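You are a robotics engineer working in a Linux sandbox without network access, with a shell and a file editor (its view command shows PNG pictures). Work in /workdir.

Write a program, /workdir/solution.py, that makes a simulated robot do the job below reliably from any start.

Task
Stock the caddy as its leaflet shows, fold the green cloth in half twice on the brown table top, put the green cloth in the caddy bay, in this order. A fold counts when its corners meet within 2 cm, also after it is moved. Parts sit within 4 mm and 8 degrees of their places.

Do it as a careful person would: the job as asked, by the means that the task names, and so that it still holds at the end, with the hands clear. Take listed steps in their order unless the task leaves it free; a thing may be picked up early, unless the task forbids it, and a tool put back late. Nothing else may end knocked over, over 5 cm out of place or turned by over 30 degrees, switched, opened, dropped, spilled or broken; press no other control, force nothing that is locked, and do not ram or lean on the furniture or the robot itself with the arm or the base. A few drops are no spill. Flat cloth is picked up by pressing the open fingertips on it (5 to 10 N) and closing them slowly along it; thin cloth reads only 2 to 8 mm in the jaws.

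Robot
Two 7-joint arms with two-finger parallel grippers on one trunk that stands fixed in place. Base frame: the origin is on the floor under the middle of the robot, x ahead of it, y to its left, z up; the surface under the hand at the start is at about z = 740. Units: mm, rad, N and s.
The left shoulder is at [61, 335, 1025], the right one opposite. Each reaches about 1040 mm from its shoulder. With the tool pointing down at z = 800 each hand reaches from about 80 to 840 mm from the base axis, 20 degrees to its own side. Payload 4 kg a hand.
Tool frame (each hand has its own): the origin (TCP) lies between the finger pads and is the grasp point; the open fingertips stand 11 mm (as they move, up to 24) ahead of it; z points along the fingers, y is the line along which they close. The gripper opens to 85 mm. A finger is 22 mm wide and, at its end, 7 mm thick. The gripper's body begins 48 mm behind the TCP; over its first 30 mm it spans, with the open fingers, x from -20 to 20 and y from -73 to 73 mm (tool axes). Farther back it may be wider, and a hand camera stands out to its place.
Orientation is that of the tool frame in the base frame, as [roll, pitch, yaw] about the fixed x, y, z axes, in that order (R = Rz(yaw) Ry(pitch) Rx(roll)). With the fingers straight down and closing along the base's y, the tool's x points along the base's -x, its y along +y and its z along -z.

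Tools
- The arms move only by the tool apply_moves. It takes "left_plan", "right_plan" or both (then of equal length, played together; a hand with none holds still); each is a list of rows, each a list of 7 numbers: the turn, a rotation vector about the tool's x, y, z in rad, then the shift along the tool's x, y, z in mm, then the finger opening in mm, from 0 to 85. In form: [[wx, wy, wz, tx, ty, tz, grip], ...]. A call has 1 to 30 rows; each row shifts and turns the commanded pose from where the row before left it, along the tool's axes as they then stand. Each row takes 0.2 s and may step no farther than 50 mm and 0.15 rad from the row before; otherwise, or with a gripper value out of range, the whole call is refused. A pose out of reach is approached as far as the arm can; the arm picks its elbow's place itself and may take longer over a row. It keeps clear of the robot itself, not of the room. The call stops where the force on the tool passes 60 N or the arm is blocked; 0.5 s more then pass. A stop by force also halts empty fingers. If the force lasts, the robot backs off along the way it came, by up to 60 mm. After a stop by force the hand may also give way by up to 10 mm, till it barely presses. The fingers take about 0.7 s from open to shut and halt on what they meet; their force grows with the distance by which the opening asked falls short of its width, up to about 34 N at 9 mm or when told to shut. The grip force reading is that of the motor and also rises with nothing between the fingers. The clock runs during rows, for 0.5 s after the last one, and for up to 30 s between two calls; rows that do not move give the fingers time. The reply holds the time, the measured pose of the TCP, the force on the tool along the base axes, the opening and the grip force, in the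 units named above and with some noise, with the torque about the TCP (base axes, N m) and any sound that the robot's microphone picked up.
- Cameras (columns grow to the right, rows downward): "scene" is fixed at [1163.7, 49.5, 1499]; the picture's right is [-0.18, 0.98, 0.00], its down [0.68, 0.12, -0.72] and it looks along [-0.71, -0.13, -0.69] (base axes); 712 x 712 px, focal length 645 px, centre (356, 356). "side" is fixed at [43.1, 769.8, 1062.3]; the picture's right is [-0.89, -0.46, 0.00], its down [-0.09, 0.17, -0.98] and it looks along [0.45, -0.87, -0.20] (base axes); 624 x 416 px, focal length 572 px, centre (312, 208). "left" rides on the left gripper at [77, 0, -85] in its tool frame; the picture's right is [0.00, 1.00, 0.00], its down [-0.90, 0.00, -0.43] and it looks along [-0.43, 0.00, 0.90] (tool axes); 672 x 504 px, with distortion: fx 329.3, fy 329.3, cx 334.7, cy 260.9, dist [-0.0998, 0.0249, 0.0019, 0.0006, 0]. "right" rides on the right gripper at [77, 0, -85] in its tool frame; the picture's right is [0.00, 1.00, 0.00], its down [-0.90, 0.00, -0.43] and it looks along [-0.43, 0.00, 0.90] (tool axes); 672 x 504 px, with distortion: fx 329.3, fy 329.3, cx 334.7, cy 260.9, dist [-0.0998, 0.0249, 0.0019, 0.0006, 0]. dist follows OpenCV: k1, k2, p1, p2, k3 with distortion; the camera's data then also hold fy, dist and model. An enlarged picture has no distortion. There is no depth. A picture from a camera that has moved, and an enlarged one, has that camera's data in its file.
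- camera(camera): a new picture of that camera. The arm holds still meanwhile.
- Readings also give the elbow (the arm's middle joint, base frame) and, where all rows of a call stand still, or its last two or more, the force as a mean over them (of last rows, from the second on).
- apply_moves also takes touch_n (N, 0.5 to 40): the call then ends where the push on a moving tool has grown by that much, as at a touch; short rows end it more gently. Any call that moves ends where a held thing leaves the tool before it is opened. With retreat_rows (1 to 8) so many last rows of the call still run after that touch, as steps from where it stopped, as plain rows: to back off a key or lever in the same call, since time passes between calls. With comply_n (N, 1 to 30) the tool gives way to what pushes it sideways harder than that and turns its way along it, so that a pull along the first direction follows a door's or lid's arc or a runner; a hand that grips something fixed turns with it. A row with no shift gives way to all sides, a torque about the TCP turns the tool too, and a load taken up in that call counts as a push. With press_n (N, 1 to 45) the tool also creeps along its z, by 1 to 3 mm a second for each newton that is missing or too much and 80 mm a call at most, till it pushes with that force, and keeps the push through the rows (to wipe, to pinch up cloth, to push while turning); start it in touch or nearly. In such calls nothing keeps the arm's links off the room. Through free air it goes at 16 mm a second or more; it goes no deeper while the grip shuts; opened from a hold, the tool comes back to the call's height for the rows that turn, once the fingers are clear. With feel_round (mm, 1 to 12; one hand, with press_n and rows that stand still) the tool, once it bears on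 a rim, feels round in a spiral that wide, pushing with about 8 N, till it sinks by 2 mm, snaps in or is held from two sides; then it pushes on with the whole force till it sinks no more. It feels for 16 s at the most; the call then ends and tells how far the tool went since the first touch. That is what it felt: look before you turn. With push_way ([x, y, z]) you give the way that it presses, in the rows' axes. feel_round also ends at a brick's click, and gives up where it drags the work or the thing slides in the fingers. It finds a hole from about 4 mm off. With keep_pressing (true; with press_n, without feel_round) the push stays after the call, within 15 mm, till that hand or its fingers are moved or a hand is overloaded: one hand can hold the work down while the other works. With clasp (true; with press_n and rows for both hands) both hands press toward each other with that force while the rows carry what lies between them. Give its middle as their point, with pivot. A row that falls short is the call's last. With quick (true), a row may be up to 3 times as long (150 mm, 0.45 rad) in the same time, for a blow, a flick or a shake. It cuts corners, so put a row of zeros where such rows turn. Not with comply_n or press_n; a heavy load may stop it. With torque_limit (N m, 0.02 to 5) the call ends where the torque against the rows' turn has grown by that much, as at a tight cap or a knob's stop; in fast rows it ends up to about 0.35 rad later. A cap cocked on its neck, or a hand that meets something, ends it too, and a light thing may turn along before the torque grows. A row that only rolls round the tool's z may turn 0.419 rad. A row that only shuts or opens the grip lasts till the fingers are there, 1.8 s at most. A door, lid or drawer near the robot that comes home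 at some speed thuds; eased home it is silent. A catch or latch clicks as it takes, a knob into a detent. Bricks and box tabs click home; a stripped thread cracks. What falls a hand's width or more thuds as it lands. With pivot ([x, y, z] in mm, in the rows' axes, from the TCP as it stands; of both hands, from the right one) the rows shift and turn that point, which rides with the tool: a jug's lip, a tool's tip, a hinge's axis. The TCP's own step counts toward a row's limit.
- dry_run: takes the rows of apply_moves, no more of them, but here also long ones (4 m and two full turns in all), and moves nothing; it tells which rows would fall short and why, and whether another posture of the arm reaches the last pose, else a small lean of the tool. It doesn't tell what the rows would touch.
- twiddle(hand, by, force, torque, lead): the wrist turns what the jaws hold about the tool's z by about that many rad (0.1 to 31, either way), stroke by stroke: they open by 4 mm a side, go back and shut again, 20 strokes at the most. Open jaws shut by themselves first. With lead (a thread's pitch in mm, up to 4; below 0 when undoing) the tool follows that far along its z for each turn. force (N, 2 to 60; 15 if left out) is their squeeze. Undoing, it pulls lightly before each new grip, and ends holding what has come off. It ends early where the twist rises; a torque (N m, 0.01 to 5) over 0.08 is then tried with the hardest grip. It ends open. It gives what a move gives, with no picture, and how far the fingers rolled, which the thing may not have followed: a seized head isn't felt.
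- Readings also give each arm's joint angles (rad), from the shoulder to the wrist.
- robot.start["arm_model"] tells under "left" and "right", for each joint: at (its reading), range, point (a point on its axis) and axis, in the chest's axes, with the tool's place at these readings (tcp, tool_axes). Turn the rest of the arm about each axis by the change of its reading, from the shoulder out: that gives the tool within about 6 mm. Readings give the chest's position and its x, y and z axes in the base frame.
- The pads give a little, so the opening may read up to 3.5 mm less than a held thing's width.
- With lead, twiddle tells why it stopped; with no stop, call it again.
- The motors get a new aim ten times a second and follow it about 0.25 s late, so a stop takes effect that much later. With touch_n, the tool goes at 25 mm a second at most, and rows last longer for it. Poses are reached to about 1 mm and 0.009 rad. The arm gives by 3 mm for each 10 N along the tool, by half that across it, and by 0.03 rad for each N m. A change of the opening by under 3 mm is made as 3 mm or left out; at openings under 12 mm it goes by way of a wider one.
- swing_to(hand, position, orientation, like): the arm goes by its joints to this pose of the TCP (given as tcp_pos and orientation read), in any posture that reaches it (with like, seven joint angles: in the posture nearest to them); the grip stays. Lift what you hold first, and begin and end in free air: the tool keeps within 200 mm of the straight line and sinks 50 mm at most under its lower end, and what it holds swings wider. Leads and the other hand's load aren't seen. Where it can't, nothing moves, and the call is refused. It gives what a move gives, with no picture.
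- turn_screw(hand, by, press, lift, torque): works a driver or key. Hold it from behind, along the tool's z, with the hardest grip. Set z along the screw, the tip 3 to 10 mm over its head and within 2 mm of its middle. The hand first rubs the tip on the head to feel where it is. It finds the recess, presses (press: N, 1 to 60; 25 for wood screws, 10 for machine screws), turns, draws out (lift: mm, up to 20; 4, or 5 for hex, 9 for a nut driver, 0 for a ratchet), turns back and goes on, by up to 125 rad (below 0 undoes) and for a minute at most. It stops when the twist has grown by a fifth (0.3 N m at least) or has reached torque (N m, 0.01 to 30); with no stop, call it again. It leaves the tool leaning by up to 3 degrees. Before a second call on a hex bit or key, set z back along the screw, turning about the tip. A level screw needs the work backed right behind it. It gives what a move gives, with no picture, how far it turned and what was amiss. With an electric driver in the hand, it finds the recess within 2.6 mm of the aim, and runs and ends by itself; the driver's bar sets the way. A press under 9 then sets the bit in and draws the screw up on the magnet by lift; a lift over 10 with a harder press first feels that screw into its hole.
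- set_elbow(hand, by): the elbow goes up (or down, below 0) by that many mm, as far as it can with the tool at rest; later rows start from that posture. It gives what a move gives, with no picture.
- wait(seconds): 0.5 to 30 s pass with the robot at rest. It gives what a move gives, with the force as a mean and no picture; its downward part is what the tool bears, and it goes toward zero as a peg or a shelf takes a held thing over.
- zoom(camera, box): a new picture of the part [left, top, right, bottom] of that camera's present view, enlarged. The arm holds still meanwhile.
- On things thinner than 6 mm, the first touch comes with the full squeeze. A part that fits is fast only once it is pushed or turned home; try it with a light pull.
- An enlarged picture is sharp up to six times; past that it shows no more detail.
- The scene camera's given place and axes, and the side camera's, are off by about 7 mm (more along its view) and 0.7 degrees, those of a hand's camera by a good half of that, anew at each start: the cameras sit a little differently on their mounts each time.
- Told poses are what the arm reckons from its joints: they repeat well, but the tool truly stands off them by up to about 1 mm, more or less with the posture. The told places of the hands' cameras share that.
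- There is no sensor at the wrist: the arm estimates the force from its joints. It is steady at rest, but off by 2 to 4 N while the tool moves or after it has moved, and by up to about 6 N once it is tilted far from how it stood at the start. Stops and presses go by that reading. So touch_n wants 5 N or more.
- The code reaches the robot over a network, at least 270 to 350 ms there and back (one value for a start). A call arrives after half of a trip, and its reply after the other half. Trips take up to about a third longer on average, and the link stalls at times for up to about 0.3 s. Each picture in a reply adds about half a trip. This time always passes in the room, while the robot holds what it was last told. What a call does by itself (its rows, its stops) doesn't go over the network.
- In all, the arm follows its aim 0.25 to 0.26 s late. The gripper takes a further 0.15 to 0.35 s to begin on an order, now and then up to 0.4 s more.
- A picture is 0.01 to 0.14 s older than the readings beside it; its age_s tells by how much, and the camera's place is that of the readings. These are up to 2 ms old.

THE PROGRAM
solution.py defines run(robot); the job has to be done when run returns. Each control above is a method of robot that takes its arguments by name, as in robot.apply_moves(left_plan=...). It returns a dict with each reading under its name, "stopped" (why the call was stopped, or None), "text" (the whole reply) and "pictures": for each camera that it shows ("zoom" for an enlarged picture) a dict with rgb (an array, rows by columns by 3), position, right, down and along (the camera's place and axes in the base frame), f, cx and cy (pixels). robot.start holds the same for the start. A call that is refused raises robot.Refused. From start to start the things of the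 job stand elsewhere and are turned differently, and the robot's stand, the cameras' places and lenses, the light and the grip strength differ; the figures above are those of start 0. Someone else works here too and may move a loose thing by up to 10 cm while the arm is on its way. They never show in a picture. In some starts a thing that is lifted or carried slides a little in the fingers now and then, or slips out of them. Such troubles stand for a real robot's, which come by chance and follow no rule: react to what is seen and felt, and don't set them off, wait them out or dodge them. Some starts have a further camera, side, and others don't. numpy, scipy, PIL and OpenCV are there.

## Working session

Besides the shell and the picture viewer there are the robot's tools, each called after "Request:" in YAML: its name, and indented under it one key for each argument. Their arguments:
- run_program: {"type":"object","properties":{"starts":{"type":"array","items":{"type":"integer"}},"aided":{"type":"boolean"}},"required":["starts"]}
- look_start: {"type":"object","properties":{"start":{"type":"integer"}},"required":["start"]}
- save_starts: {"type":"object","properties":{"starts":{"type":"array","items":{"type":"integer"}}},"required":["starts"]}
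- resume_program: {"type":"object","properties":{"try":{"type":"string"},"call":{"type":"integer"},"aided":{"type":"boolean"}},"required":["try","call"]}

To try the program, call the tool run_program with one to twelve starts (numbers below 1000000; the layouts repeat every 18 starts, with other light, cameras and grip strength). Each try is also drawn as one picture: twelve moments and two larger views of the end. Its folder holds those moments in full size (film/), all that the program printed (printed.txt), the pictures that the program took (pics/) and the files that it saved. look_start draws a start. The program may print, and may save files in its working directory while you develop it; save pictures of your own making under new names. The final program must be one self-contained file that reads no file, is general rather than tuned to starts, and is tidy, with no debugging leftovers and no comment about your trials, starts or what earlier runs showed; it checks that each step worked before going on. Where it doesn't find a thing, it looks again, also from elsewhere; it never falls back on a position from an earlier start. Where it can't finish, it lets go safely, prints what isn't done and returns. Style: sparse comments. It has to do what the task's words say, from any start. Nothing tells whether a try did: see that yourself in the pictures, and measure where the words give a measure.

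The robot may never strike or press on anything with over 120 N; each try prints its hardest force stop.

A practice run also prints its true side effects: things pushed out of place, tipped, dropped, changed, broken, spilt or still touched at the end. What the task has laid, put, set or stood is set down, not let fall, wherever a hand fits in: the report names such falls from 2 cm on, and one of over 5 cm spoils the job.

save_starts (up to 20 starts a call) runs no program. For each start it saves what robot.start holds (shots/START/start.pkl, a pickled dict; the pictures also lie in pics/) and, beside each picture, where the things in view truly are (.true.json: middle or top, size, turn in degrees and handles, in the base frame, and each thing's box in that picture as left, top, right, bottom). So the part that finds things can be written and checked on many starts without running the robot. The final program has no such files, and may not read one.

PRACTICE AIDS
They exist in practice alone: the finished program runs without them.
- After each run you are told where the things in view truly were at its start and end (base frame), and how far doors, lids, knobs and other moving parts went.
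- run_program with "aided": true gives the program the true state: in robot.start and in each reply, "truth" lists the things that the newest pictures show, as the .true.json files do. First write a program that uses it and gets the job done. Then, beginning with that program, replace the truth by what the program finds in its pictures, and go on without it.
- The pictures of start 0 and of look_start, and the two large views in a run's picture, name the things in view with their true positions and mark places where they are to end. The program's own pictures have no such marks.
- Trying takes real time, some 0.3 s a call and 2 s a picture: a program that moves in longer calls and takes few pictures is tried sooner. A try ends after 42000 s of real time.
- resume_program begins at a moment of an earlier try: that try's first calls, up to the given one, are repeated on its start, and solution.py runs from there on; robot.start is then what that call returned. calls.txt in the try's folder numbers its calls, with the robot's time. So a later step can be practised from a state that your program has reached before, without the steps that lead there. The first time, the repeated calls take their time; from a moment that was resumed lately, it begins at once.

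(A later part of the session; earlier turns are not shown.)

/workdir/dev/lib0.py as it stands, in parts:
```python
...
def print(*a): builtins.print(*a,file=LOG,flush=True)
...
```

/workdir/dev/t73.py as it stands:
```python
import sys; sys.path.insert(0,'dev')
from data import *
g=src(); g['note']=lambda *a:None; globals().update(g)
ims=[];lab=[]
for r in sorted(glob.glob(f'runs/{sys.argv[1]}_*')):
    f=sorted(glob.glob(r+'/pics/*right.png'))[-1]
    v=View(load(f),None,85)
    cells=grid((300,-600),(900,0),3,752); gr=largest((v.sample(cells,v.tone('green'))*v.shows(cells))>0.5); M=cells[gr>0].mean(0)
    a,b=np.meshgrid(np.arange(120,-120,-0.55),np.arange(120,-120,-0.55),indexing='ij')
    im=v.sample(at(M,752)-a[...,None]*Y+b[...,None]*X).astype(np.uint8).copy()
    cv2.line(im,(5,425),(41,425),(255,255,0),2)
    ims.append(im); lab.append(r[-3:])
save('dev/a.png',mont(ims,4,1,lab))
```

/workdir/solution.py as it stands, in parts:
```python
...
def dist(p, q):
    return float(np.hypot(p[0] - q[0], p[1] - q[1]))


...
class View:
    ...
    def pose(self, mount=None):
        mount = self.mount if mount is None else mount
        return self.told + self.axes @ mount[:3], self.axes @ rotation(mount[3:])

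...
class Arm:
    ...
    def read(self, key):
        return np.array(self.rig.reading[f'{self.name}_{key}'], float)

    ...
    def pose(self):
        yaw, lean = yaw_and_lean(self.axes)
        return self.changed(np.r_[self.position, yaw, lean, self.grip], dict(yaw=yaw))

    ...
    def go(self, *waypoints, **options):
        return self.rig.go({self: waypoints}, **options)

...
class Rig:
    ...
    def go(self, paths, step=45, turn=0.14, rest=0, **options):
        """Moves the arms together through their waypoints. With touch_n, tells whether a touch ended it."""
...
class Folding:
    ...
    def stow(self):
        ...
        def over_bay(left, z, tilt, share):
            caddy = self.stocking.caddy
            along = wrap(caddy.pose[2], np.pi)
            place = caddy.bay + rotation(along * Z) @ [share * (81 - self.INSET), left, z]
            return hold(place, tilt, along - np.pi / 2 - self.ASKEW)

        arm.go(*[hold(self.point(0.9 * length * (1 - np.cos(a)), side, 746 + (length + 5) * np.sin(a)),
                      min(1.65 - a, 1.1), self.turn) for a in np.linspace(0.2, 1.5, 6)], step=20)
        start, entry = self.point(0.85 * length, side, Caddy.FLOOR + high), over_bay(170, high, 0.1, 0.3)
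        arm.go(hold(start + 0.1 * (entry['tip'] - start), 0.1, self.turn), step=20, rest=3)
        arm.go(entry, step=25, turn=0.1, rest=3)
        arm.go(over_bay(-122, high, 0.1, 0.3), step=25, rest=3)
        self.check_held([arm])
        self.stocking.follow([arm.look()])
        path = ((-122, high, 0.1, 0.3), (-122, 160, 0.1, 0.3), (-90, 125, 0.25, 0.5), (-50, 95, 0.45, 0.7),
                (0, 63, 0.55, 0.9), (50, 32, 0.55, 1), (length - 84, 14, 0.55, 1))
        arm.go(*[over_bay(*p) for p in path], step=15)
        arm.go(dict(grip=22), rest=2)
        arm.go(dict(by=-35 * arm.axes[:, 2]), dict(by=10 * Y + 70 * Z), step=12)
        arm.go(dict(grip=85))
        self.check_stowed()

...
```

```bash
cd /workdir; python3 dev/t63.py 030 031 038; python3 dev/t63.py 043; grep -v '^  ' runs/043_start381/log.txt | sed -n '/STEP fold the cloth once/,$p' | cut -c1-220; grep -h 'wall' runs/043_start381/log.txt | grep STEP; cat dev/x10.py dev/bx.sh dev/mkstate.py dev/res.sh; cat dev/x9.py | head -60
```

```text
030 234 oh 23.9 z [731. 728.] e0 [ 4.3 -1. ] e3 [ 0.7 -1.1] clamp [-0.1  0.5] bottom [4.9 0.9] down [  3.6 -12.1] out [-4.6 -5.9] resid -2.9
030 235 oh 21.1 z [742. 741.] e0 [-9.  -2.9] e3 [-0.8 -1.1] clamp [-1.2  1.9] bottom [ 2.2 -1.3] down [ 11.1 -13.3] out [ 5.  -4.5] resid -1.7
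030 236 oh 22.2 z [733. 732.] e0 [ 5.6 -0.7] e3 [ 0.1 -0.2] clamp [0.3 1.1] bottom [ 6.7 -0.4] down [-4.2 -8.3] out [-8.8  1.1] resid 1.6
030 237 oh 24.3 z [735. 731.] e0 [ 2.3 -1.4] e3 [-2.9 -0.9] clamp [1.4 0.7] bottom [8.5 0.9] down [-3.2 -8.1] out [-8.4 -1.4] resid 1.8
030 238 oh 26.8 z [737. 734.] e0 [ 1.8 -2.7] e3 [-0.5  0.3] clamp [1.3 1.2] bottom [-3.1 -8.6] down [ 9.2 -3.6] out [-3.4 -7.1] resid -13.4
030 239 oh 27.2 z [731. 730.] e0 [ 4.  -5.7] e3 [-0.8 -1.2] clamp [1.  0.2] bottom [8.5 0.9] down [ -5.2 -11. ] out [-11.8  -5. ] resid 2.7
030 246 oh 27.8 z [735. 731.] e0 [ 0.8 -3. ] e3 [-2.1  0.8] clamp [ 1.1 -0.3] bottom [ 3.6 -3.5] down [ 4.4 -5.3] out [-2.9  2.1] resid 0.8
030 247 oh 27.1 z [739. 736.] e0 [ 3.4 -5. ] e3 [2.4 1. ] clamp [0.8 1.2] bottom [ 4.1 -0.3] down [  2.5 -11.8] out [-3.4 -7.2] resid -3.5
030 248 oh 23.3 z [731. 730.] e0 [ 4.2 -0.4] e3 [0.8 0.3] clamp [-0.6  0.4] bottom [4.9 1.3] down [  2.7 -10.2] out [-6.7 -2.6] resid -1.2
030 249 oh 29.8 z [740. 736.] e0 [-2.3 -8.5] e3 [-1.4 -1.6] clamp [1.9 0.8] bottom [ 2.3 -1.7] down [  2.6 -16.3] out [ -6.5 -13.2] resid -4.8
030 250 oh 25.0 z [739. 736.] e0 [ 0.4 -3.1] e3 [ 0.4 -0.7] clamp [1.2 1.7] bottom [ 3.1 -6.6] down [ 4.5 -5.9] out [-4.7 -5.8] resid -8.6
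030 251 oh 26.0 z [739. 735.] e0 [ 1.3 -4.2] e3 [ 1.3 -1.9] clamp [2.3 1.4] bottom [4.5 0.2] down [  3.3 -11.1] out [-5.6 -6. ] resid 0.4
031 252 oh 26.9 z [736. 732.] e0 [ 2.4 -5.1] e3 [ 0.3 -1.3] clamp [1.4 0.7] bottom [ 0.7 -4.4] down [ 9.6 -9. ] out [ -3.8 -13.3] resid -11.4
031 253 oh 24.6 z [737. 736.] e0 [ 1.6 -1.5] e3 [ 0.2 -1.4] clamp [0.9 0.7] bottom [ 2.4 -2.1] down [ 8.4 -7.8] out [-6.9 -7.7] resid -7.0
031 254 oh 24.6 z [734. 733.] e0 [ 3.4 -2. ] e3 [-0.1  0.3] clamp [0.4 0.6] bottom [-1.5 -3.3] down [ 9.1 -6.1] out [-0.6  3.5] resid 1.9
031 255 oh 25.9 z [739. 735.] e0 [ 1.1 -3.5] e3 [-0.2 -0.3] clamp [2.2 1.9] bottom [ 4.6 -0.3] down [  2.7 -13.2] out [ -9.4 -13.7] resid -10.2
031 258 oh 26.3 z [738. 735.] e0 [ 2.5 -2.4] e3 [1.7 0.6] clamp [2.8 1.5] bottom [-0.6 -8.2] down [ 9.4 -1.5] out [ 0.3 -1.5] resid -7.9
031 259 oh 32.0 z [740. 736.] e0 [-3.4 -7.4] e3 [-0.6  1.4] clamp [2.4 0.9] bottom [ 3.  -6.1] down [10.9 -4.8] out [-1.3 -4.3] resid -4.4
031 260 oh 26.8 z [736. 733.] e0 [ 1.3 -3.2] e3 [-0.6  0.5] clamp [1.3 1.2] bottom [ 2.3 -4.7] down [ 6.3 -7.6] out [-1.9 -0.8] resid -2.8
031 261 oh 28.3 z [731. 728.] e0 [ 1.1 -1.5] e3 [-1.8  0.1] clamp [0. 0.] bottom [ 2.1 -0.7] down [ 3.9 -8. ] out [-5.2 -5.4] resid -4.7
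031 262 oh 22.5 z [726. 724.] e0 [ 6.4 -1.5] e3 [-1.   2.5] clamp [-1.5 -0.2] bottom [ 3.6 -0.4] down [-1.3 -4.3] out [-6.4  2. ] resid 0.6
031 263 oh 25.9 z [741. 736.] e0 [ 1. -5.] e3 [ 1.3 -1.1] clamp [2.4 0.9] bottom [-0.2 -5.1] down [ 9.4 -8.1] out [-4.7 -8.8] resid -7.8
031 271 oh 24.9 z [738. 737.] e0 [-0.  -2.1] e3 [-2.  -2.8] clamp [1.3 1.7] bottom [0.5 0.1] down [  2.2 -10.8] out [-4.8 -8.3] resid -3.4
031 289 oh 27.1 z [734. 733.] e0 [ 1.5 -0.8] e3 [-1.4 -1.2] clamp [-0.2  1. ] bottom [-0.5 -3.1] down [ 9.2 -9.6] out [-6.1 -9.1] resid -10.2
038 330 oh 23.8 z [732. 729.] e0 [2.4 1.2] e3 [-2.2  0.4] clamp [-0.6  0.4] bottom [6.7 2.1] down [-2.8 -7.6] out [-8.1 -2.9] resid -2.3
038 331 oh 25.8 z [741. 737.] e0 [-0.1 -4.5] e3 [-0.8 -1.9] clamp [1.8 1.3] bottom [ 5.7 -1.1] down [ -0.6 -12.2] out [ -8.4 -11. ] resid -5.6
038 332 oh 26.1 z [736. 733.] e0 [ 0.9 -2. ] e3 [-1.4  0.2] clamp [1.4 0.7] bottom [4.8 1.8] down [  0.9 -11.5] out [-4.9 -7.4] resid -3.8
038 333 oh 27.4 z [739. 735.] e0 [-1.2 -8.5] e3 [-0.8 -2.5] clamp [1.3 1.2] bottom [ 3.6 -0.4] down [  0.7 -17.1] out [ -4.7 -11.9] resid -1.3
038 334 oh 26.3 z [738. 736.] e0 [ 2.2 -3. ] e3 [1.4 0.9] clamp [2.3 1.4] bottom [ 5.3 -1.7] down [ 2.  -6.3] out [-4.9 -4.3] resid -3.9
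038 335 oh 29.1 z [735. 732.] e0 [ 1.  -4.2] e3 [-1.3  0.6] clamp [0.9 0.7] bottom [5.9 1. ] down [  0.1 -12.7] out [-8.1 -9. ] resid -4.4
038 336 oh 25.3 z [737. 733.] e0 [ 1.9 -1.9] e3 [-2.3 -0.2] clamp [1.4 0.7] bottom [ 6.3 -1.5] down [-3.2 -8.1] out [-8.7  0.6] resid 1.2
038 338 oh 26.2 z [737. 735.] e0 [ 0.2 -2.8] e3 [0.6 1.4] clamp [1.3 1.2] bottom [ 6.1 -0. ] down [ 0.3 -8.1] out [-4.9 -4.3] resid -3.0
038 339 oh 29.4 z [736. 733.] e0 [ 0.8 -4.4] e3 [-1.1  1.4] clamp [1.9 0.8] bottom [7.1 0.2] down [ -2.4 -10. ] out [-5.9 -4. ] resid -0.9
038 340 oh 26.4 z [738. 734.] e0 [ 0.1 -3.7] e3 [-1.2 -1.3] clamp [1.9 0.8] bottom [ 5.9 -2.1] down [-1.  -9.8] out [-8.8 -8.5] resid -5.6
038 341 oh 27.6 z [739. 735.] e0 [ 0.9 -4.1] e3 [1.  0.1] clamp [1.4 0.7] bottom [ 6.4 -2. ] down [ 2.9 -8.6] out [-3.5 -6.2] resid -4.1
[26.1  1.3 -3.2 -0.4 -0.3  1.1  0.9  3.7 -1.7  3.1 -9.1 -5.2 -5.5 -2. ]
[2.2 2.6 2.1 1.3 1.2 1.  0.5 2.8 2.7 4.6 3.4 3.1 4.4 3.3]
[-35.  34.  50.  -9.  56. -33. -38.  12.  -3. -14.  62.  20. 100.  80.]
043 378 oh 25.7 z [736. 732.] e0 [-0.1 -2. ] e3 [-2.1  0.5] clamp [0.9 0.7] bottom [7.  0.6] down [-4.4 -4.3] out [-8.6  3.1] resid 5.4
043 379 oh 25.1 z [740. 739.] e0 [ 0.9 -1.4] e3 [ 0.2 -0.8] clamp [1.8 1.3] bottom [-3.1  0.5] down [8.6 0.4] out [2.9 4. ] resid 6.8
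043 380 oh 25.9 z [735. 734.] e0 [ 2.6 -3.1] e3 [ 0.5 -1. ] clamp [0.9 0.7] bottom [ 6.9 -1.9] down [-3.2 -5.1] out [-9.4  1.5] resid 3.7
043 381 oh 25.0 z [735. 732.] e0 [ 2.1 -0.8] e3 [ 0.2 -0.2] clamp [0.3 1.1] bottom [4.9 0.8] down [ 4.3 -1.3] out [-3.6  3.5] resid 5.2
043 382 oh 27.9 z [737. 734.] e0 [ 1.2 -4.4] e3 [ 1.4 -0.5] clamp [1.4 0.7] bottom [ 8.1 -0.1] down [-1.  -3.2] out [-4.5  5.8] resid 10.5
043 383 oh 25.7 z [733. 732.] e0 [ 0.6 -2.8] e3 [-1.6 -1.8] clamp [1.  0.2] bottom [ 0.5 -3. ] down [ 9.  -2.1] out [1.7 4.8] resid 6.5
043 390 oh 26.0 z [738. 734.] e0 [ 1.1 -2.7] e3 [-2.1 -0.2] clamp [1.9 0.8] bottom [6.4 1.1] down [-4.7 -5.3] out [-10.4  -1.2] resid 2.7
043 391 oh 29.2 z [738. 734.] e0 [-0.4 -3.5] e3 [-2.   0.9] clamp [1.9 0.8] bottom [5.5 0.4] down [2.8 4.5] out [-2.5 12.8] resid 15.7
043 392 oh 26.4 z [737. 735.] e0 [ 0.5 -5.6] e3 [ 0.2 -2.3] clamp [1.8 1.3] bottom [ 2.5 -3.1] down [ 2.4 -2.7] out [-4.  -0.1] resid 4.6
043 393 oh 25.7 z [741. 737.] e0 [ 0.3 -5. ] e3 [ 0.7 -0.3] clamp [2.4 0.9] bottom [ 7.8 -4.3] down [1.2 5.2] out [-1.6 10.4] resid 11.3
043 394 oh 25.3 z [734. 731.] e0 [2.6 0.1] e3 [-1.2  1.2] clamp [0.5 0.1] bottom [4.  0.2] down [ 2.4 -5.2] out [-3.3  4.5] resid 3.3
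043 395 oh 28.1 z [736. 734.] e0 [ 0.1 -6.2] e3 [-2.3 -2.6] clamp [1.4 0.7] bottom [ 3.1 -3.5] down [ 1.7 -1.2] out [-5.8  1.6] resid 6.8
[26.3  1.  -3.1 -0.7 -0.6  1.4  0.8  4.5 -1.   1.6 -1.7 -4.1  4.2  7.9]
[1.3 1.  1.9 1.3 1.1 0.6 0.4 3.2 1.9 4.3 3.4 3.9 3.9 4.3]
[ 38. -35.  -3.   8.  47.  28. -12.  18.  -5.  28.  80.  49. 100.  78.]
STEP fold the cloth once t 111.1 wall 426
cloth [-0.3  2.1 -0.3 -0.   1.3  1.4  1.2  2. ] [-3.2  6.1  8.1 -0.1 -0.3 -0.1]
plan 0.0 [517.5  76.3   0. ]
pinch left [546.9 309.  765.8] F [-2.   0.9  6.3] w 2.4 5.6
pinch right [552.9   9.  765.1] F [-0.1  3.   7.7] w 2.7 6.1
fold1 [[350, -96, 735], [355, -88, 732], [412, 270, 741], [409, 264, 742]] [ 10   7 365 363 371 356] 755.0 0.53 t 164.7 wall 768
seen 2 54927 [-26.5  57.7 121.4  45.2 181.  408.3  30.  417.4]
STEP fold it again t 173.5 wall 791
seen 2 54922 [-26.   57.3 121.   45.2 181.1 408.6  30.2 417.2]
clamped [[351, -95, 756], [355, -87, 752], [412, 270, 741], [409, 264, 742]] [ 10   7 364 362 370 355] 756.0 0.53 t 192.1 wall 906
pinch left [487.4 -65.7 766.2] F [-2.9 -1.4  9.4] w 10.5 33.9
down [[416, 268, 771], [423, 262, 773], [417, 270, 741], [414, 264, 742]] [ 9  7 29 34 30 32] 777.0 0.26 t 210.1 wall 1185
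fold2 [[410, 274, 742], [415, 268, 745], [417, 270, 741], [414, 264, 742]] [ 8  7 11  5  8  5] 777.0 0.27 t 217.4 wall 1281
seen 4 27815 [-16.9 241.9 145.4 229.7 184.4 401.8  29.2 422.7]
seen 4 27811 [-15.7 241.5 145.5 228.7 184.6 401.5  29.2 423. ]
NADIR table 33 [560.1, 241.2, 744.0]
STEP lay it in the bay t 239.1 wall 1346
seen 4 27804 [-15.7 241.2 145.4 228.3 184.5 401.5  29.4 422.5]
pushed [[357, 276, 733], [358, 272, 742], [362, 272, 734], [359, 265, 736]] [10  8 12  9  6  9] 778.0 0.27 t 253.0 wall 1445
seen 4 28011 [-31.  238.8 128.6 260.7 130.2 437.8 -21.5 425.7]
clamped [[360, 279, 763], [362, 272, 762], [361, 271, 749], [362, 265, 757]] [ 7 10 15 13 16  9] 778.0 0.26 t 274.6 wall 1538
FLAP clamp [[47, 6, -14], [40, 6, -14], [38, -6, -9], [33, 2, -13]]
hung [[498, 243, 993], [497, 236, 990], [490, 236, 985], [492, 230, 988]] [ 8  7 15  9 13  8] 993.0 0.1 t 281.0 wall 1646
FLAP hung [[47, 7, -15], [39, 6, -14], [39, -2, -10], [33, 1, -14]]
over [[620, -392, 993], [612, -393, 990], [614, -387, 985], [607, -389, 988]] [ 9  8 14  8 11  7] 993.0 0.1 t 289.4 wall 1773
FLAP over [[47, 5, -16], [38, 5, -14], [40, -1, -9], [33, 0, -14]]
laid [[628, -218, 783], [621, -220, 780], [623, -216, 773], [617, -218, 776]] [ 8  7 13  8 11  6] 783.0 0.23 t 296.2 wall 1876
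FLAP laid [[46, 5, -16], [39, 4, -14], [40, -2, -10], [35, 0, -13]]
bay [[626, -193, 747], [618, -200, 751], [617, -194, 747], [611, -196, 749]] [11  7 15  7  9  8] 778.0 0.25 t 301.4 wall 1935
NADIR bay 41 [650.2, -340.5, 754.0]
inbay 25089 0.999 [-102.   -70.2    8. ] [ 78.6 100.5   8. ]
STEP find the caddy t 0.0 wall 0
STEP seat the filler tub t 26.4 wall 91
STEP seat the roller sleeve t 53.4 wall 201
STEP seat the stain bottle t 85.5 wall 331
STEP fold the cloth once t 111.1 wall 426
STEP fold it again t 173.5 wall 791
STEP lay it in the bay t 239.1 wall 1346
def restore(robot):
    s = robot.start
    name = min(STATES, key=lambda k: 100 * abs(STATES[k]['time'] - s['time_s']) + dist(STATES[k]['ends'][108], s['left_tcp_pos']))
    S = STATES[name]; s.setdefault('arm_model', S['model'])
    s['pictures'] = {'scene': robot.camera(camera='scene')['pictures']['scene']}
    rig = Rig(robot); L, R = rig.left, rig.right; L.grip = R.grip = 0
    L.mount[:], R.mount[:] = S['mounts']
    st = Stocking(rig); st.caddy = Caddy(*S['caddy'])
    for p in st.parts: p.seated, p.foot = True, st.caddy.point(*p.seat)
    J = Folding(rig, st); J.note_edge(np.array(S['edge']), heading(S['turn'])); J.two_layers = 2.4
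    return name, S, rig, J

def run(robot):
    name, S, rig, J = restore(robot); left, right = rig.left, rig.right
    V = {**BASE, **VARS.get(name, {})}; note('VAR', name, V)
    try:
        corners = np.array(S['corners'])
        across, middle = unit(corners[3] - corners[0]), (corners[0] + corners[3]) / 2
        inward = np.cross(across, Z)
        turn, skew = angle_of(inward), -0.42 if corners[3][1] < 230 else -0.55
        held = np.array(S['ends'][108]) + 41 * across
        tip = right.position + 24 * right.axes[:, 2]
        J.place = corners[3] + 76 * inward - 91 * across
        paths = {left: [], right: []}
        for share, z, lean, roll in V['path']:
            shifts = [share * ((2 * (middle - p) @ across + extra) * across + d * inward) for p, extra, d in ((held, *V['L']), (tip, *V['R']))]
            paths[left].append(dict(tip=at(held + shifts[0], 743 + z), lean=lean * across))
            paths[right].append(dict(tip=at(tip + shifts[1], 745 + 1.12 * z), axes=edgewise(turn, 0.45 + 0.2 * np.sin(roll), skew, roll)))
        def show():
            if V['show']: peek(rig, at(middle + 76 * inward + 60 * across, 780), 170); right.look()
        for a, b in V['legs']:
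            rig.go({arm: p[a:b] for arm, p in paths.items()}, step=20); show()
        gaps(rig, 'down')
        left.go(dict(grip=V['open'])); show()
        left.go(*[dict(by=a * across + z * Z) for a, z in V['out']], step=15); show()
        right.go(dict(grip=16, by=2 * Z), rest=2)
        right.go(dict(by=-38 * right.axes[:, 2]), step=10)
        gaps(rig, 'fold2'); right.look()
        up = J.point(-10, 70 - J.origin[1], 880)
        right.go(dict(by=60 * Z), *[dict(tip=up, axes=edgewise(turn, 1.35 - 0.17 * k, 0, 0.7 * k)) for k in (3, 2, 1, 0)])
        if V['stow']: right.park()
        J.measure(4)
        if V['stow']: J.stow()
    except Exception as e:
        import traceback; note('ERR', repr(e), traceback.format_exc())
    note('wall', time.time() - T0)
BASE = dict(L=(8, 6), R=(0, 6), open=20, out=((35, 15), (10, 100)), show=False, stow=False, legs=((0, 7),),
            path=((0.05, 27, -0.05, 0.25), (0.225, 82, 0, 0.9), (0.425, 118, 0, 1.5), (0.575, 118, 0.24, 2), (0.8, 75, 0.48, 2.6), (0.96, 27, 0.6, 3), (1, 14, 0.6, np.pi)))
#!/bin/bash
cd /workdir; cat src/[a-y]_*.py dev/shim.py dev/state.py dev/x10.py > solution.py; cat >> solution.py; python3 -c "compile(open('solution.py').read(),'s','exec')"
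# state just after the fold-2 pinch, for resume_program experiments
import sys,re; sys.path.insert(0,'dev')
from data import *
g=src(); g['note']=lambda *a:None; globals().update(g)
S={}
for r in sys.argv[1:]:
    L=open(f'runs/{r}/log.txt').read().splitlines(); K=kept(r)
    tc=float([l for l in L if l.startswith('clamped')][0].split(' t ')[1].split()[0])
    td=float([l for l in L if l.startswith('down')][0].split(' t ')[1].split()[0])
    calls=[(int(l.split()[0]),float(l.split()[1]),l.split()[3]) for l in open(f'runs/{r}/calls.txt') if l[0].isdigit()]
    after=[c for c in calls if tc<c[1]<=td]
    e=[np.array(x.split(),float) for x in re.findall(r'\[(.*?)\]',[l for l in L if l.startswith('  edge')][0])]
    k=[k for k in K if k['hand']=='left' and k['time']<tc][-1]; kr=[k for k in K if k['hand']=='right'][-1]
    turn=round(e[1][1]/57/0.006)*0.006
    v=View(k['pic'],k['mount'],85); sheet=Sheet(v,spot_cloth([v]),TABLE+4); corners=sheet.corners(turn)
    across,middle=unit(corners[3]-corners[0]),(corners[0]+corners[3])/2; inward=np.cross(across,Z)
    ends={d:(sheet.edge(middle+d*inward,-across)).round(2).tolist() for d in (108,120)}
    t=k['truth']['blue caddy']; call=after[4]
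    S[r[-3:]]=dict(time=call[1],corners=corners.round(2).tolist(),ends=ends,edge=e[0].tolist(),turn=turn,caddy=[*t['centre'][:2],float(np.radians(t['yaw']+90))],
        mounts=[k['mount'].round(5).tolist(),kr['mount'].round(5).tolist()],model=start(int(r.split('start')[1])%18)['arm_model'])
    print(r,after)
open('dev/state.py','w').write('STATES='+repr(S)+'\n')
for d in runs/$1_start*; do echo == ${d##*start}; grep -E "LANDED|RESULT|TRIAL" $d/log.txt | grep -v dropped | sed 's/filler tub/T/g;s/roller sleeve/S/g;s/stain bottle/B/g;s/LANDED //;s/RESULT //;s/tilt //;s/\.[0-9]*//g' | tr -s ' ' | cut -c1-70 | tr '\n' '|' ; echo; done
def run(robot):
    rig = Rig(robot); L, R = rig.left, rig.right
    k = layout(rig); rng = np.random.default_rng(k + 100)
    try:
        L.swing(L.home); R.swing(R.home)
        st = Stocking(rig); t = TRUTH(rig)['blue caddy']; st.caddy = Caddy(*t['centre'][:2], np.radians(t['yaw'] + 90))
        J = Folding(rig, st); sheet, corners = J.survey()
        sides = {L: 1, R: -1}
        cells = list(product((38, 45, 52, 60), (6, 10))); rng.shuffle(cells)
        for n, (opening, force) in enumerate(cells + cells[:4]):
            if time.time() - T0 > 3200: break
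            C = true_corners(rig); ac = unit(at(C[2:].mean(0) - C[:2].mean(0), 0)); inw = np.cross(ac, Z)
            mids = {L: C[2:].mean(0), R: C[:2].mean(0)}; offs = {a: rng.choice([-8, -4, 0, 4, 8]) for a in sides}
            lens = {L: dist(C[2], C[3]), R: dist(C[0], C[1])}
            grips = {a: mids[a] + (3 + offs[a]) * inw + (-19 if a is L else 44) * ac for a in sides}
            if n == 0:
                for a in sides: a.fly(at(grips[a], 860), angle_of(-ac), grip=opening)
            rig.go({a: [dict(tip=at(grips[a], z), yaw=angle_of(-ac), grip=opening) for z in (790, 770, 745)] for a in sides})
            rig.play({a: [[0] * 6 + [opening]] * 3 for a in sides}, press_n=force)
            mom = {a: (a.read('moment') @ ac * 1000, a.axes[2, 1] * 1000 * np.sign(a.axes[:, 1] @ inw)) for a in sides}
            J.pinch(sides, opening, force)
            def state():
                C = true_corners(rig)
                return {L: [(C[2:].mean(0) - L.position) @ inw, dist(C[2], C[3])], R: [(C[:2].mean(0) - R.position) @ inw, dist(C[0], C[1])]}
            s1 = state()
            rig.go({a: [dict(by=28 * Z)] for a in sides}, step=25)
            s2 = state(); w = {a: a.width for a in sides}
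            L.look(); R.look()
            rig.go({a: [dict(by=-28 * Z)] for a in sides}, step=25)
            rig.play({a: [[0] * 7] * 2 for a in sides}, press_n=7)
            widths = [0, *range(14, opening + 21, 8)]
            rig.play({a: [[0, 0, 0, 0, 0, tip_reach(p) - tip_reach(q) - 0.01, q] for p, q in zip(widths, widths[1:])] + [[0] * 6 + [widths[-1]]] * 2 for a in sides}, press_n=7)
            rig.play({a: [[0, 0, 0, 0, 0, -10, widths[-1]]] for a in sides})
            rig.go({a: [dict(by=25 * Z)] for a in sides})
            s3 = state()
            for a in sides: note('TRIAL', n, a.name, opening, force, offs[a], *np.round([lens[a], *mom[a], *s1[a], *s2[a], w[a], s3[a][1], TRUTH(rig)['green cloth']['top_z']], 1), round(time.time() - T0))
    except Exception as e:
        import traceback; note('ERR', repr(e), traceback.format_exc()); rig.fixed_views()
```

```bash
cd /workdir
cat > dev/x18.py <<'E'
import sys
s=open('dev/final_046.py').read()
old=s[s.index("        path = ((-122, high, 0.1, 0.3)"):s.index("        arm.go(*[over_bay(*p) for p in path], step=15)")]
new='''        cad = {0:(570,-308),1:(617,-214),2:(559,-338),3:(586,-272),5:(610,-221),7:(538,-224),9:(604,-321),10:(553,-318),11:(550,-361),15:(571,-253),16:(568,-298),17:(545,-367)}
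        k = min(cad, key=lambda k: dist(cad[k], self.first_pose))
        v = {11:1,10:1,2:1,3:1, 1:2,0:2,15:2,17:2, 7:3,9:3,16:3,5:3}[k]
        print('VAR', k, v)
        path = {1: ((-122,high,.1,.3),(-122,160,.1,.3),(-90,125,.25,.4),(-50,95,.45,.5),(0,63,.55,.55),(48,32,.55,.6),(43,14,.55,1.1)),
                2: ((-122,high,.1,.3),(-122,160,.1,.3),(-90,125,.25,.35),(-50,95,.45,.4),(0,63,.55,.45),(48,32,.55,.45),(43,14,.55,.45),(43,14,.55,1.2)),
                3: ((-122,high,.1,-.3),(-122,160,.1,-.3),(-90,125,.25,-.2),(-50,95,.45,0),(0,63,.55,.45),(50,32,.55,1.05),(43,14,.55,1.15))}[v]
'''
s=s.replace(old,new).replace("        try:\n            step()\n","        try:\n            step()\n            if number == 0: folding.first_pose = np.array(stocking.caddy.pose[:2])\n")
assert 'first_pose = ' in s
open('solution.py','w').write(s)
E
python3 dev/x18.py; python3 -m pyflakes solution.py; diff dev/final_046.py solution.py; grep -n "pose" src/c_caddy.py | head
```

```text
1490,1491c1490,1496
<         path = ((-122, high, 0.1, 0.3), (-122, 160, 0.1, 0.3), (-90, 125, 0.25, 0.5), (-50, 95, 0.45, 0.7),
<                 (0, 63, 0.55, 0.9), (50, 32, 0.55, 1), (length - 84, 14, 0.55, 1))
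---
>         cad = {0:(570,-308),1:(617,-214),2:(559,-338),3:(586,-272),5:(610,-221),7:(538,-224),9:(604,-321),10:(553,-318),11:(550,-361),15:(571,-253),16:(568,-298),17:(545,-367)}
>         k = min(cad, key=lambda k: dist(cad[k], self.first_pose))
>         v = {11:1,10:1,2:1,3:1, 1:2,0:2,15:2,17:2, 7:3,9:3,16:3,5:3}[k]
>         print('VAR', k, v)
>         path = {1: ((-122,high,.1,.3),(-122,160,.1,.3),(-90,125,.25,.4),(-50,95,.45,.5),(0,63,.55,.55),(48,32,.55,.6),(43,14,.55,1.1)),
>                 2: ((-122,high,.1,.3),(-122,160,.1,.3),(-90,125,.25,.35),(-50,95,.45,.4),(0,63,.55,.45),(48,32,.55,.45),(43,14,.55,.45),(43,14,.55,1.2)),
>                 3: ((-122,high,.1,-.3),(-122,160,.1,-.3),(-90,125,.25,-.2),(-50,95,.45,0),(0,63,.55,.45),(50,32,.55,1.05),(43,14,.55,1.15))}[v]
1517a1523
>             if number == 0: folding.first_pose = np.array(stocking.caddy.pose[:2])
12:        self.pose = np.array([x, y, turn], float)
99:        start = caddy.pose if mount is None else np.r_[caddy.pose, mount]
python3.13: No module named pyflakes
```

Request:
run_program:
  starts: [421,423,424,425,429,430,431,432,433,434,435,437]
  aided: true

```text
start 421: the program ran to its end; ended at 316 s after 140 calls; force stops 0; side effects: none; picture: runs/047_start421/film.png
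truly, at the start (base frame, mm): blue caddy middle [538.0, -224.0, 773.0], turned -89.0 degrees; filler tub middle [614.0, -35.0, 761.0], turned -85.0 degrees; roller sleeve middle [734.0, -25.0, 778.0], turned 23.0 degrees; stain bottle middle [514.0, -86.0, 773.0], turned -84.0 degrees; green cloth middle [544.0, 197.0, 741.0], its own corners [[389.0, 3.0, 741.0], [694.0, 13.0, 741.0], [690.0, 377.0, 741.0], [386.0, 368.0, 741.0]], 100% lying open; brown table top top [680.0, 325.0, 740.0], turned -90.0 degrees; caddy bay top [573.0, -223.0, 746.0], turned -89.0 degrees
truly, at the end (base frame, mm): blue caddy middle [539.0, -224.0, 773.0], turned -89.0 degrees; filler tub middle [411.0, -168.0, 767.0], turned -139.0 degrees; roller sleeve middle [411.0, -233.0, 800.0], turned 47.0 degrees; stain bottle middle [413.0, -289.0, 779.0], turned -82.0 degrees; green cloth middle [585.0, -223.0, 755.0], its own corners [[670.0, -146.0, 749.0], [661.0, -151.0, 752.0], [662.0, -143.0, 747.0], [658.0, -144.0, 749.0]], 26% lying open; brown table top top [680.0, 325.0, 740.0], turned -90.0 degrees; caddy bay top [574.0, -223.0, 746.0], turned -89.0 degrees; white mailer right front ear middle [405.0, 560.0, 741.0], turned to -0.0 degrees (shut 90.0, open 0.0); white mailer right inner wall middle [490.0, 487.0, 741.0], turned to 0.0 degrees (shut 90.0, open 0.0); white mailer right wall top middle [490.0, 519.0, 741.0], turned to 0.0 degrees (shut 90.0, open 0.0); white mailer right outer wall middle [490.0, 552.0, 741.0], turned to -0.0 degrees (shut 90.0, open 0.0); white mailer front wall middle [404.0, 670.0, 741.0], turned to 0.0 degrees (shut 90.0, open 0.0); white mailer right back ear middle [574.0, 560.0, 741.0], turned to 0.0 degrees (shut 90.0, open 0.0);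 white mailer middle [490.0, 670.0, 741.0], turned -90.0 degrees; white mailer back wall middle [576.0, 670.0, 741.0], turned to -0.0 degrees (shut 90.0, open 0.0); white mailer right lid wing middle [661.0, 572.0, 741.0], turned to 0.0 degrees (shut 90.0, open 0.0)
truly, parts that move: white mailer right front ear turns from 90 (shut) to 0 (open) degrees: -0 at the start, -0 to -0 on the way, -0 at the end; white mailer right inner wall turns from 90 (shut) to 0 (open) degrees: 0 at the start, 0 to 0 on the way, 0 at the end; white mailer right wall top turns from 90 (shut) to 0 (open) degrees: 0 at the start, 0 to 0 on the way, 0 at the end; white mailer right outer wall turns from 90 (shut) to 0 (open) degrees: -0 at the start, -0 to -0 on the way, -0 at the end; white mailer front wall turns from 90 (shut) to 0 (open) degrees: 0 at the start, 0 to 0 on the way, 0 at the end; white mailer right back ear turns from 90 (shut) to 0 (open) degrees: 0 at the start, 0 to 0 on the way, 0 at the end; white mailer back wall turns from 90 (shut) to 0 (open) degrees: -0 at the start, -0 to -0 on the way, -0 at the end; white mailer right lid wing turns from 90 (shut) to 0 (open) degrees: 0 at the start, 0 to 0 on the way, 0 at the end
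VAR 7 3

start 423: the program ran to its end; ended at 299 s after 131 calls; force stops 0; side effects: none; picture: runs/047_start423/film.png
truly, at the start (base frame, mm): blue caddy middle [604.0, -321.0, 773.0], turned -92.0 degrees; filler tub middle [782.0, -122.0, 761.0], turned 38.0 degrees; roller sleeve middle [479.0, -118.0, 778.0], turned 3.0 degrees; stain bottle middle [594.0, -117.0, 773.0], turned 131.0 degrees; green cloth middle [594.0, 123.0, 741.0], its own corners [[485.0, -100.0, 741.0], [780.0, -24.0, 741.0], [697.0, 331.0, 741.0], [402.0, 255.0, 741.0]], 100% lying open; brown table top top [730.0, 225.0, 740.0], turned -90.0 degrees; caddy bay top [639.0, -322.0, 746.0], turned -92.0 degrees
truly, at the end (base frame, mm): blue caddy middle [604.0, -321.0, 773.0], turned -92.0 degrees; filler tub middle [478.0, -257.0, 767.0], turned -8.0 degrees; roller sleeve middle [475.0, -323.0, 800.0], turned -30.0 degrees; stain bottle middle [474.0, -379.0, 779.0], turned -155.0 degrees; green cloth middle [645.0, -325.0, 755.0], its own corners [[732.0, -248.0, 749.0], [725.0, -256.0, 752.0], [727.0, -251.0, 747.0], [722.0, -250.0, 748.0]], 25% lying open; brown table top top [730.0, 225.0, 740.0], turned -90.0 degrees; caddy bay top [639.0, -322.0, 746.0], turned -92.0 degrees; white mailer right front ear middle [455.0, 460.0, 741.0], turned to -0.0 degrees (shut 90.0, open 0.0); white mailer front wall middle [454.0, 570.0, 741.0], turned to 0.0 degrees (shut 90.0, open 0.0); white mailer right outer wall middle [540.0, 452.0, 741.0], turned to -0.0 degrees (shut 90.0, open 0.0); white mailer right wall top middle [540.0, 419.0, 741.0], turned to 0.0 degrees (shut 90.0, open 0.0); white mailer middle [540.0, 570.0, 741.0], turned -90.0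 degrees; white mailer right inner wall middle [540.0, 387.0, 741.0], turned to 0.0 degrees (shut 90.0, open 0.0); white mailer left front ear middle [455.0, 680.0, 741.0], turned to -0.0 degrees (shut 90.0, open 0.0); white mailer right back ear middle [624.0, 460.0, 741.0], turned to 0.0 degrees (shut 90.0, open 0.0); white mailer back wall middle [626.0, 570.0, 741.0], turned to -0.0 degrees (shut 90.0, open 0.0)
truly, parts that move: white mailer right front ear turns from 90 (shut) to 0 (open) degrees: -0 at the start, -0 to -0 on the way, -0 at the end; white mailer front wall turns from 90 (shut) to 0 (open) degrees: 0 at the start, 0 to 0 on the way, 0 at the end; white mailer right outer wall turns from 90 (shut) to 0 (open) degrees: -0 at the start, -0 to -0 on the way, -0 at the end; white mailer right wall top turns from 90 (shut) to 0 (open) degrees: 0 at the start, 0 to 0 on the way, 0 at the end; white mailer right inner wall turns from 90 (shut) to 0 (open) degrees: 0 at the start, 0 to 0 on the way, 0 at the end; white mailer left front ear turns from 90 (shut) to 0 (open) degrees: -0 at the start, -0 to -0 on the way, -0 at the end; white mailer right back ear turns from 90 (shut) to 0 (open) degrees: 0 at the start, 0 to 0 on the way, 0 at the end; white mailer back wall turns from 90 (shut) to 0 (open) degrees: -0 at the start, -0 to -0 on the way, -0 at the end
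VAR 9 3

start 424: the program ran to its end; ended at 289 s after 131 calls; force stops 0; side effects: none; picture: runs/047_start424/film.png
truly, at the start (base frame, mm): blue caddy middle [553.0, -318.0, 773.0], turned -89.0 degrees; filler tub middle [372.0, -129.0, 761.0], turned 5.0 degrees; roller sleeve middle [582.0, -113.0, 778.0], turned -75.0 degrees; stain bottle middle [433.0, -138.0, 773.0], turned -106.0 degrees; green cloth middle [544.0, 156.0, 741.0], its own corners [[371.0, -24.0, 741.0], [676.0, -41.0, 741.0], [705.0, 323.0, 741.0], [400.0, 340.0, 741.0]], 100% lying open; brown table top top [680.0, 225.0, 740.0], turned -90.0 degrees; caddy bay top [588.0, -318.0, 746.0], turned -89.0 degrees; white mailer right inner wall middle [490.0, 387.0, 741.0], turned to 0.0 degrees (shut 90.0, open 0.0); white mailer right wall top middle [490.0, 419.0, 741.0], turned to 0.0 degrees (shut 90.0, open 0.0); white mailer right outer wall middle [490.0, 452.0, 741.0], turned to -0.0 degrees (shut 90.0, open 0.0); white mailer right back ear middle [574.0, 460.0, 741.0], turned to 0.0 degrees (shut 90.0, open 0.0); white mailer right front ear middle [405.0, 460.0, 741.0], turned to -0.0 degrees (shut 90.0, open 0.0); white mailer right lid wing middle [661.0, 472.0, 741.0], turned to 0.0 degrees (shut 90.0, open 0.0)
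truly, at the end (base frame, mm): blue caddy middle [552.0, -319.0, 773.0], turned -89.0 degrees; filler tub middle [423.0, -262.0, 767.0], turned -47.0 degrees; roller sleeve middle [424.0, -328.0, 800.0], turned -104.0 degrees; stain bottle middle [427.0, -385.0, 779.0], turned -44.0 degrees; green cloth middle [597.0, -326.0, 756.0], its own corners [[672.0, -246.0, 748.0], [668.0, -254.0, 751.0], [666.0, -247.0, 747.0], [663.0, -249.0, 749.0]], 22% lying open; brown table top top [680.0, 225.0, 740.0], turned -90.0 degrees; caddy bay top [587.0, -318.0, 746.0], turned -89.0 degrees; white mailer right front ear middle [405.0, 460.0, 741.0], turned to -0.0 degrees (shut 90.0, open 0.0); white mailer front wall middle [404.0, 570.0, 741.0], turned to 0.0 degrees (shut 90.0, open 0.0); white mailer right outer wall middle [490.0, 452.0, 741.0], turned to -0.0 degrees (shut 90.0, open 0.0); white mailer right wall top middle [490.0, 419.0, 741.0], turned to 0.0 degrees (shut 90.0, open 0.0); white mailer middle [490.0, 570.0, 741.0], turned -90.0 degrees; white mailer right inner wall middle [490.0, 387.0, 741.0], turned to 0.0 degrees (shut 90.0, open 0.0); white mailer right back ear middle [574.0, 460.0, 741.0], turned to 0.0 degrees (shut 90.0, open 0.0); white mailer left front ear middle [405.0, 680.0, 741.0], turned to -0.0 degrees (shut 90.0, open 0.0); white mailer back wall middle [576.0, 570.0, 741.0], turned to -0.0 degrees (shut 90.0, open 0.0)
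truly, parts that move: white mailer right inner wall turns from 90 (shut) to 0 (open) degrees: 0 at the start, 0 to 0 on the way, 0 at the end; white mailer right wall top turns from 90 (shut) to 0 (open) degrees: 0 at the start, 0 to 0 on the way, 0 at the end; white mailer right outer wall turns from 90 (shut) to 0 (open) degrees: -0 at the start, -0 to -0 on the way, -0 at the end; white mailer right back ear turns from 90 (shut) to 0 (open) degrees: 0 at the start, 0 to 0 on the way, 0 at the end; white mailer right front ear turns from 90 (shut) to 0 (open) degrees: -0 at the start, -0 to -0 on the way, -0 at the end; white mailer right lid wing turns from 90 (shut) to 0 (open) degrees: 0 at the start, 0 to 0 on the way, 0 at the end; white mailer front wall turns from 90 (shut) to 0 (open) degrees: 0 at the start, 0 to 0 on the way, 0 at the end; white mailer left front ear turns from 90 (shut) to 0 (open) degrees: -0 at the start, -0 to -0 on the way, -0 at the end
VAR 10 1

start 425: the program ran to its end; ended at 309 s after 142 calls; force stops 0; side effects: none; picture: runs/047_start425/film.png
truly, at the start (base frame, mm): blue caddy middle [550.0, -361.0, 773.0], turned -89.0 degrees; filler tub middle [467.0, -206.0, 761.0], turned -88.0 degrees; roller sleeve middle [606.0, -198.0, 778.0], turned -101.0 degrees; stain bottle middle [399.0, -214.0, 773.0], turned 140.0 degrees; green cloth middle [550.0, 95.0, 741.0], its own corners [[423.0, -119.0, 741.0], [724.0, -67.0, 741.0], [670.0, 294.0, 741.0], [369.0, 242.0, 741.0]], 100% lying open; brown table top top [680.0, 175.0, 740.0], turned -90.0 degrees; caddy bay top [585.0, -360.0, 746.0], turned -89.0 degrees; white mailer right inner wall middle [490.0, 337.0, 741.0], turned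 to 0.0 degrees (shut 90.0, open 0.0)
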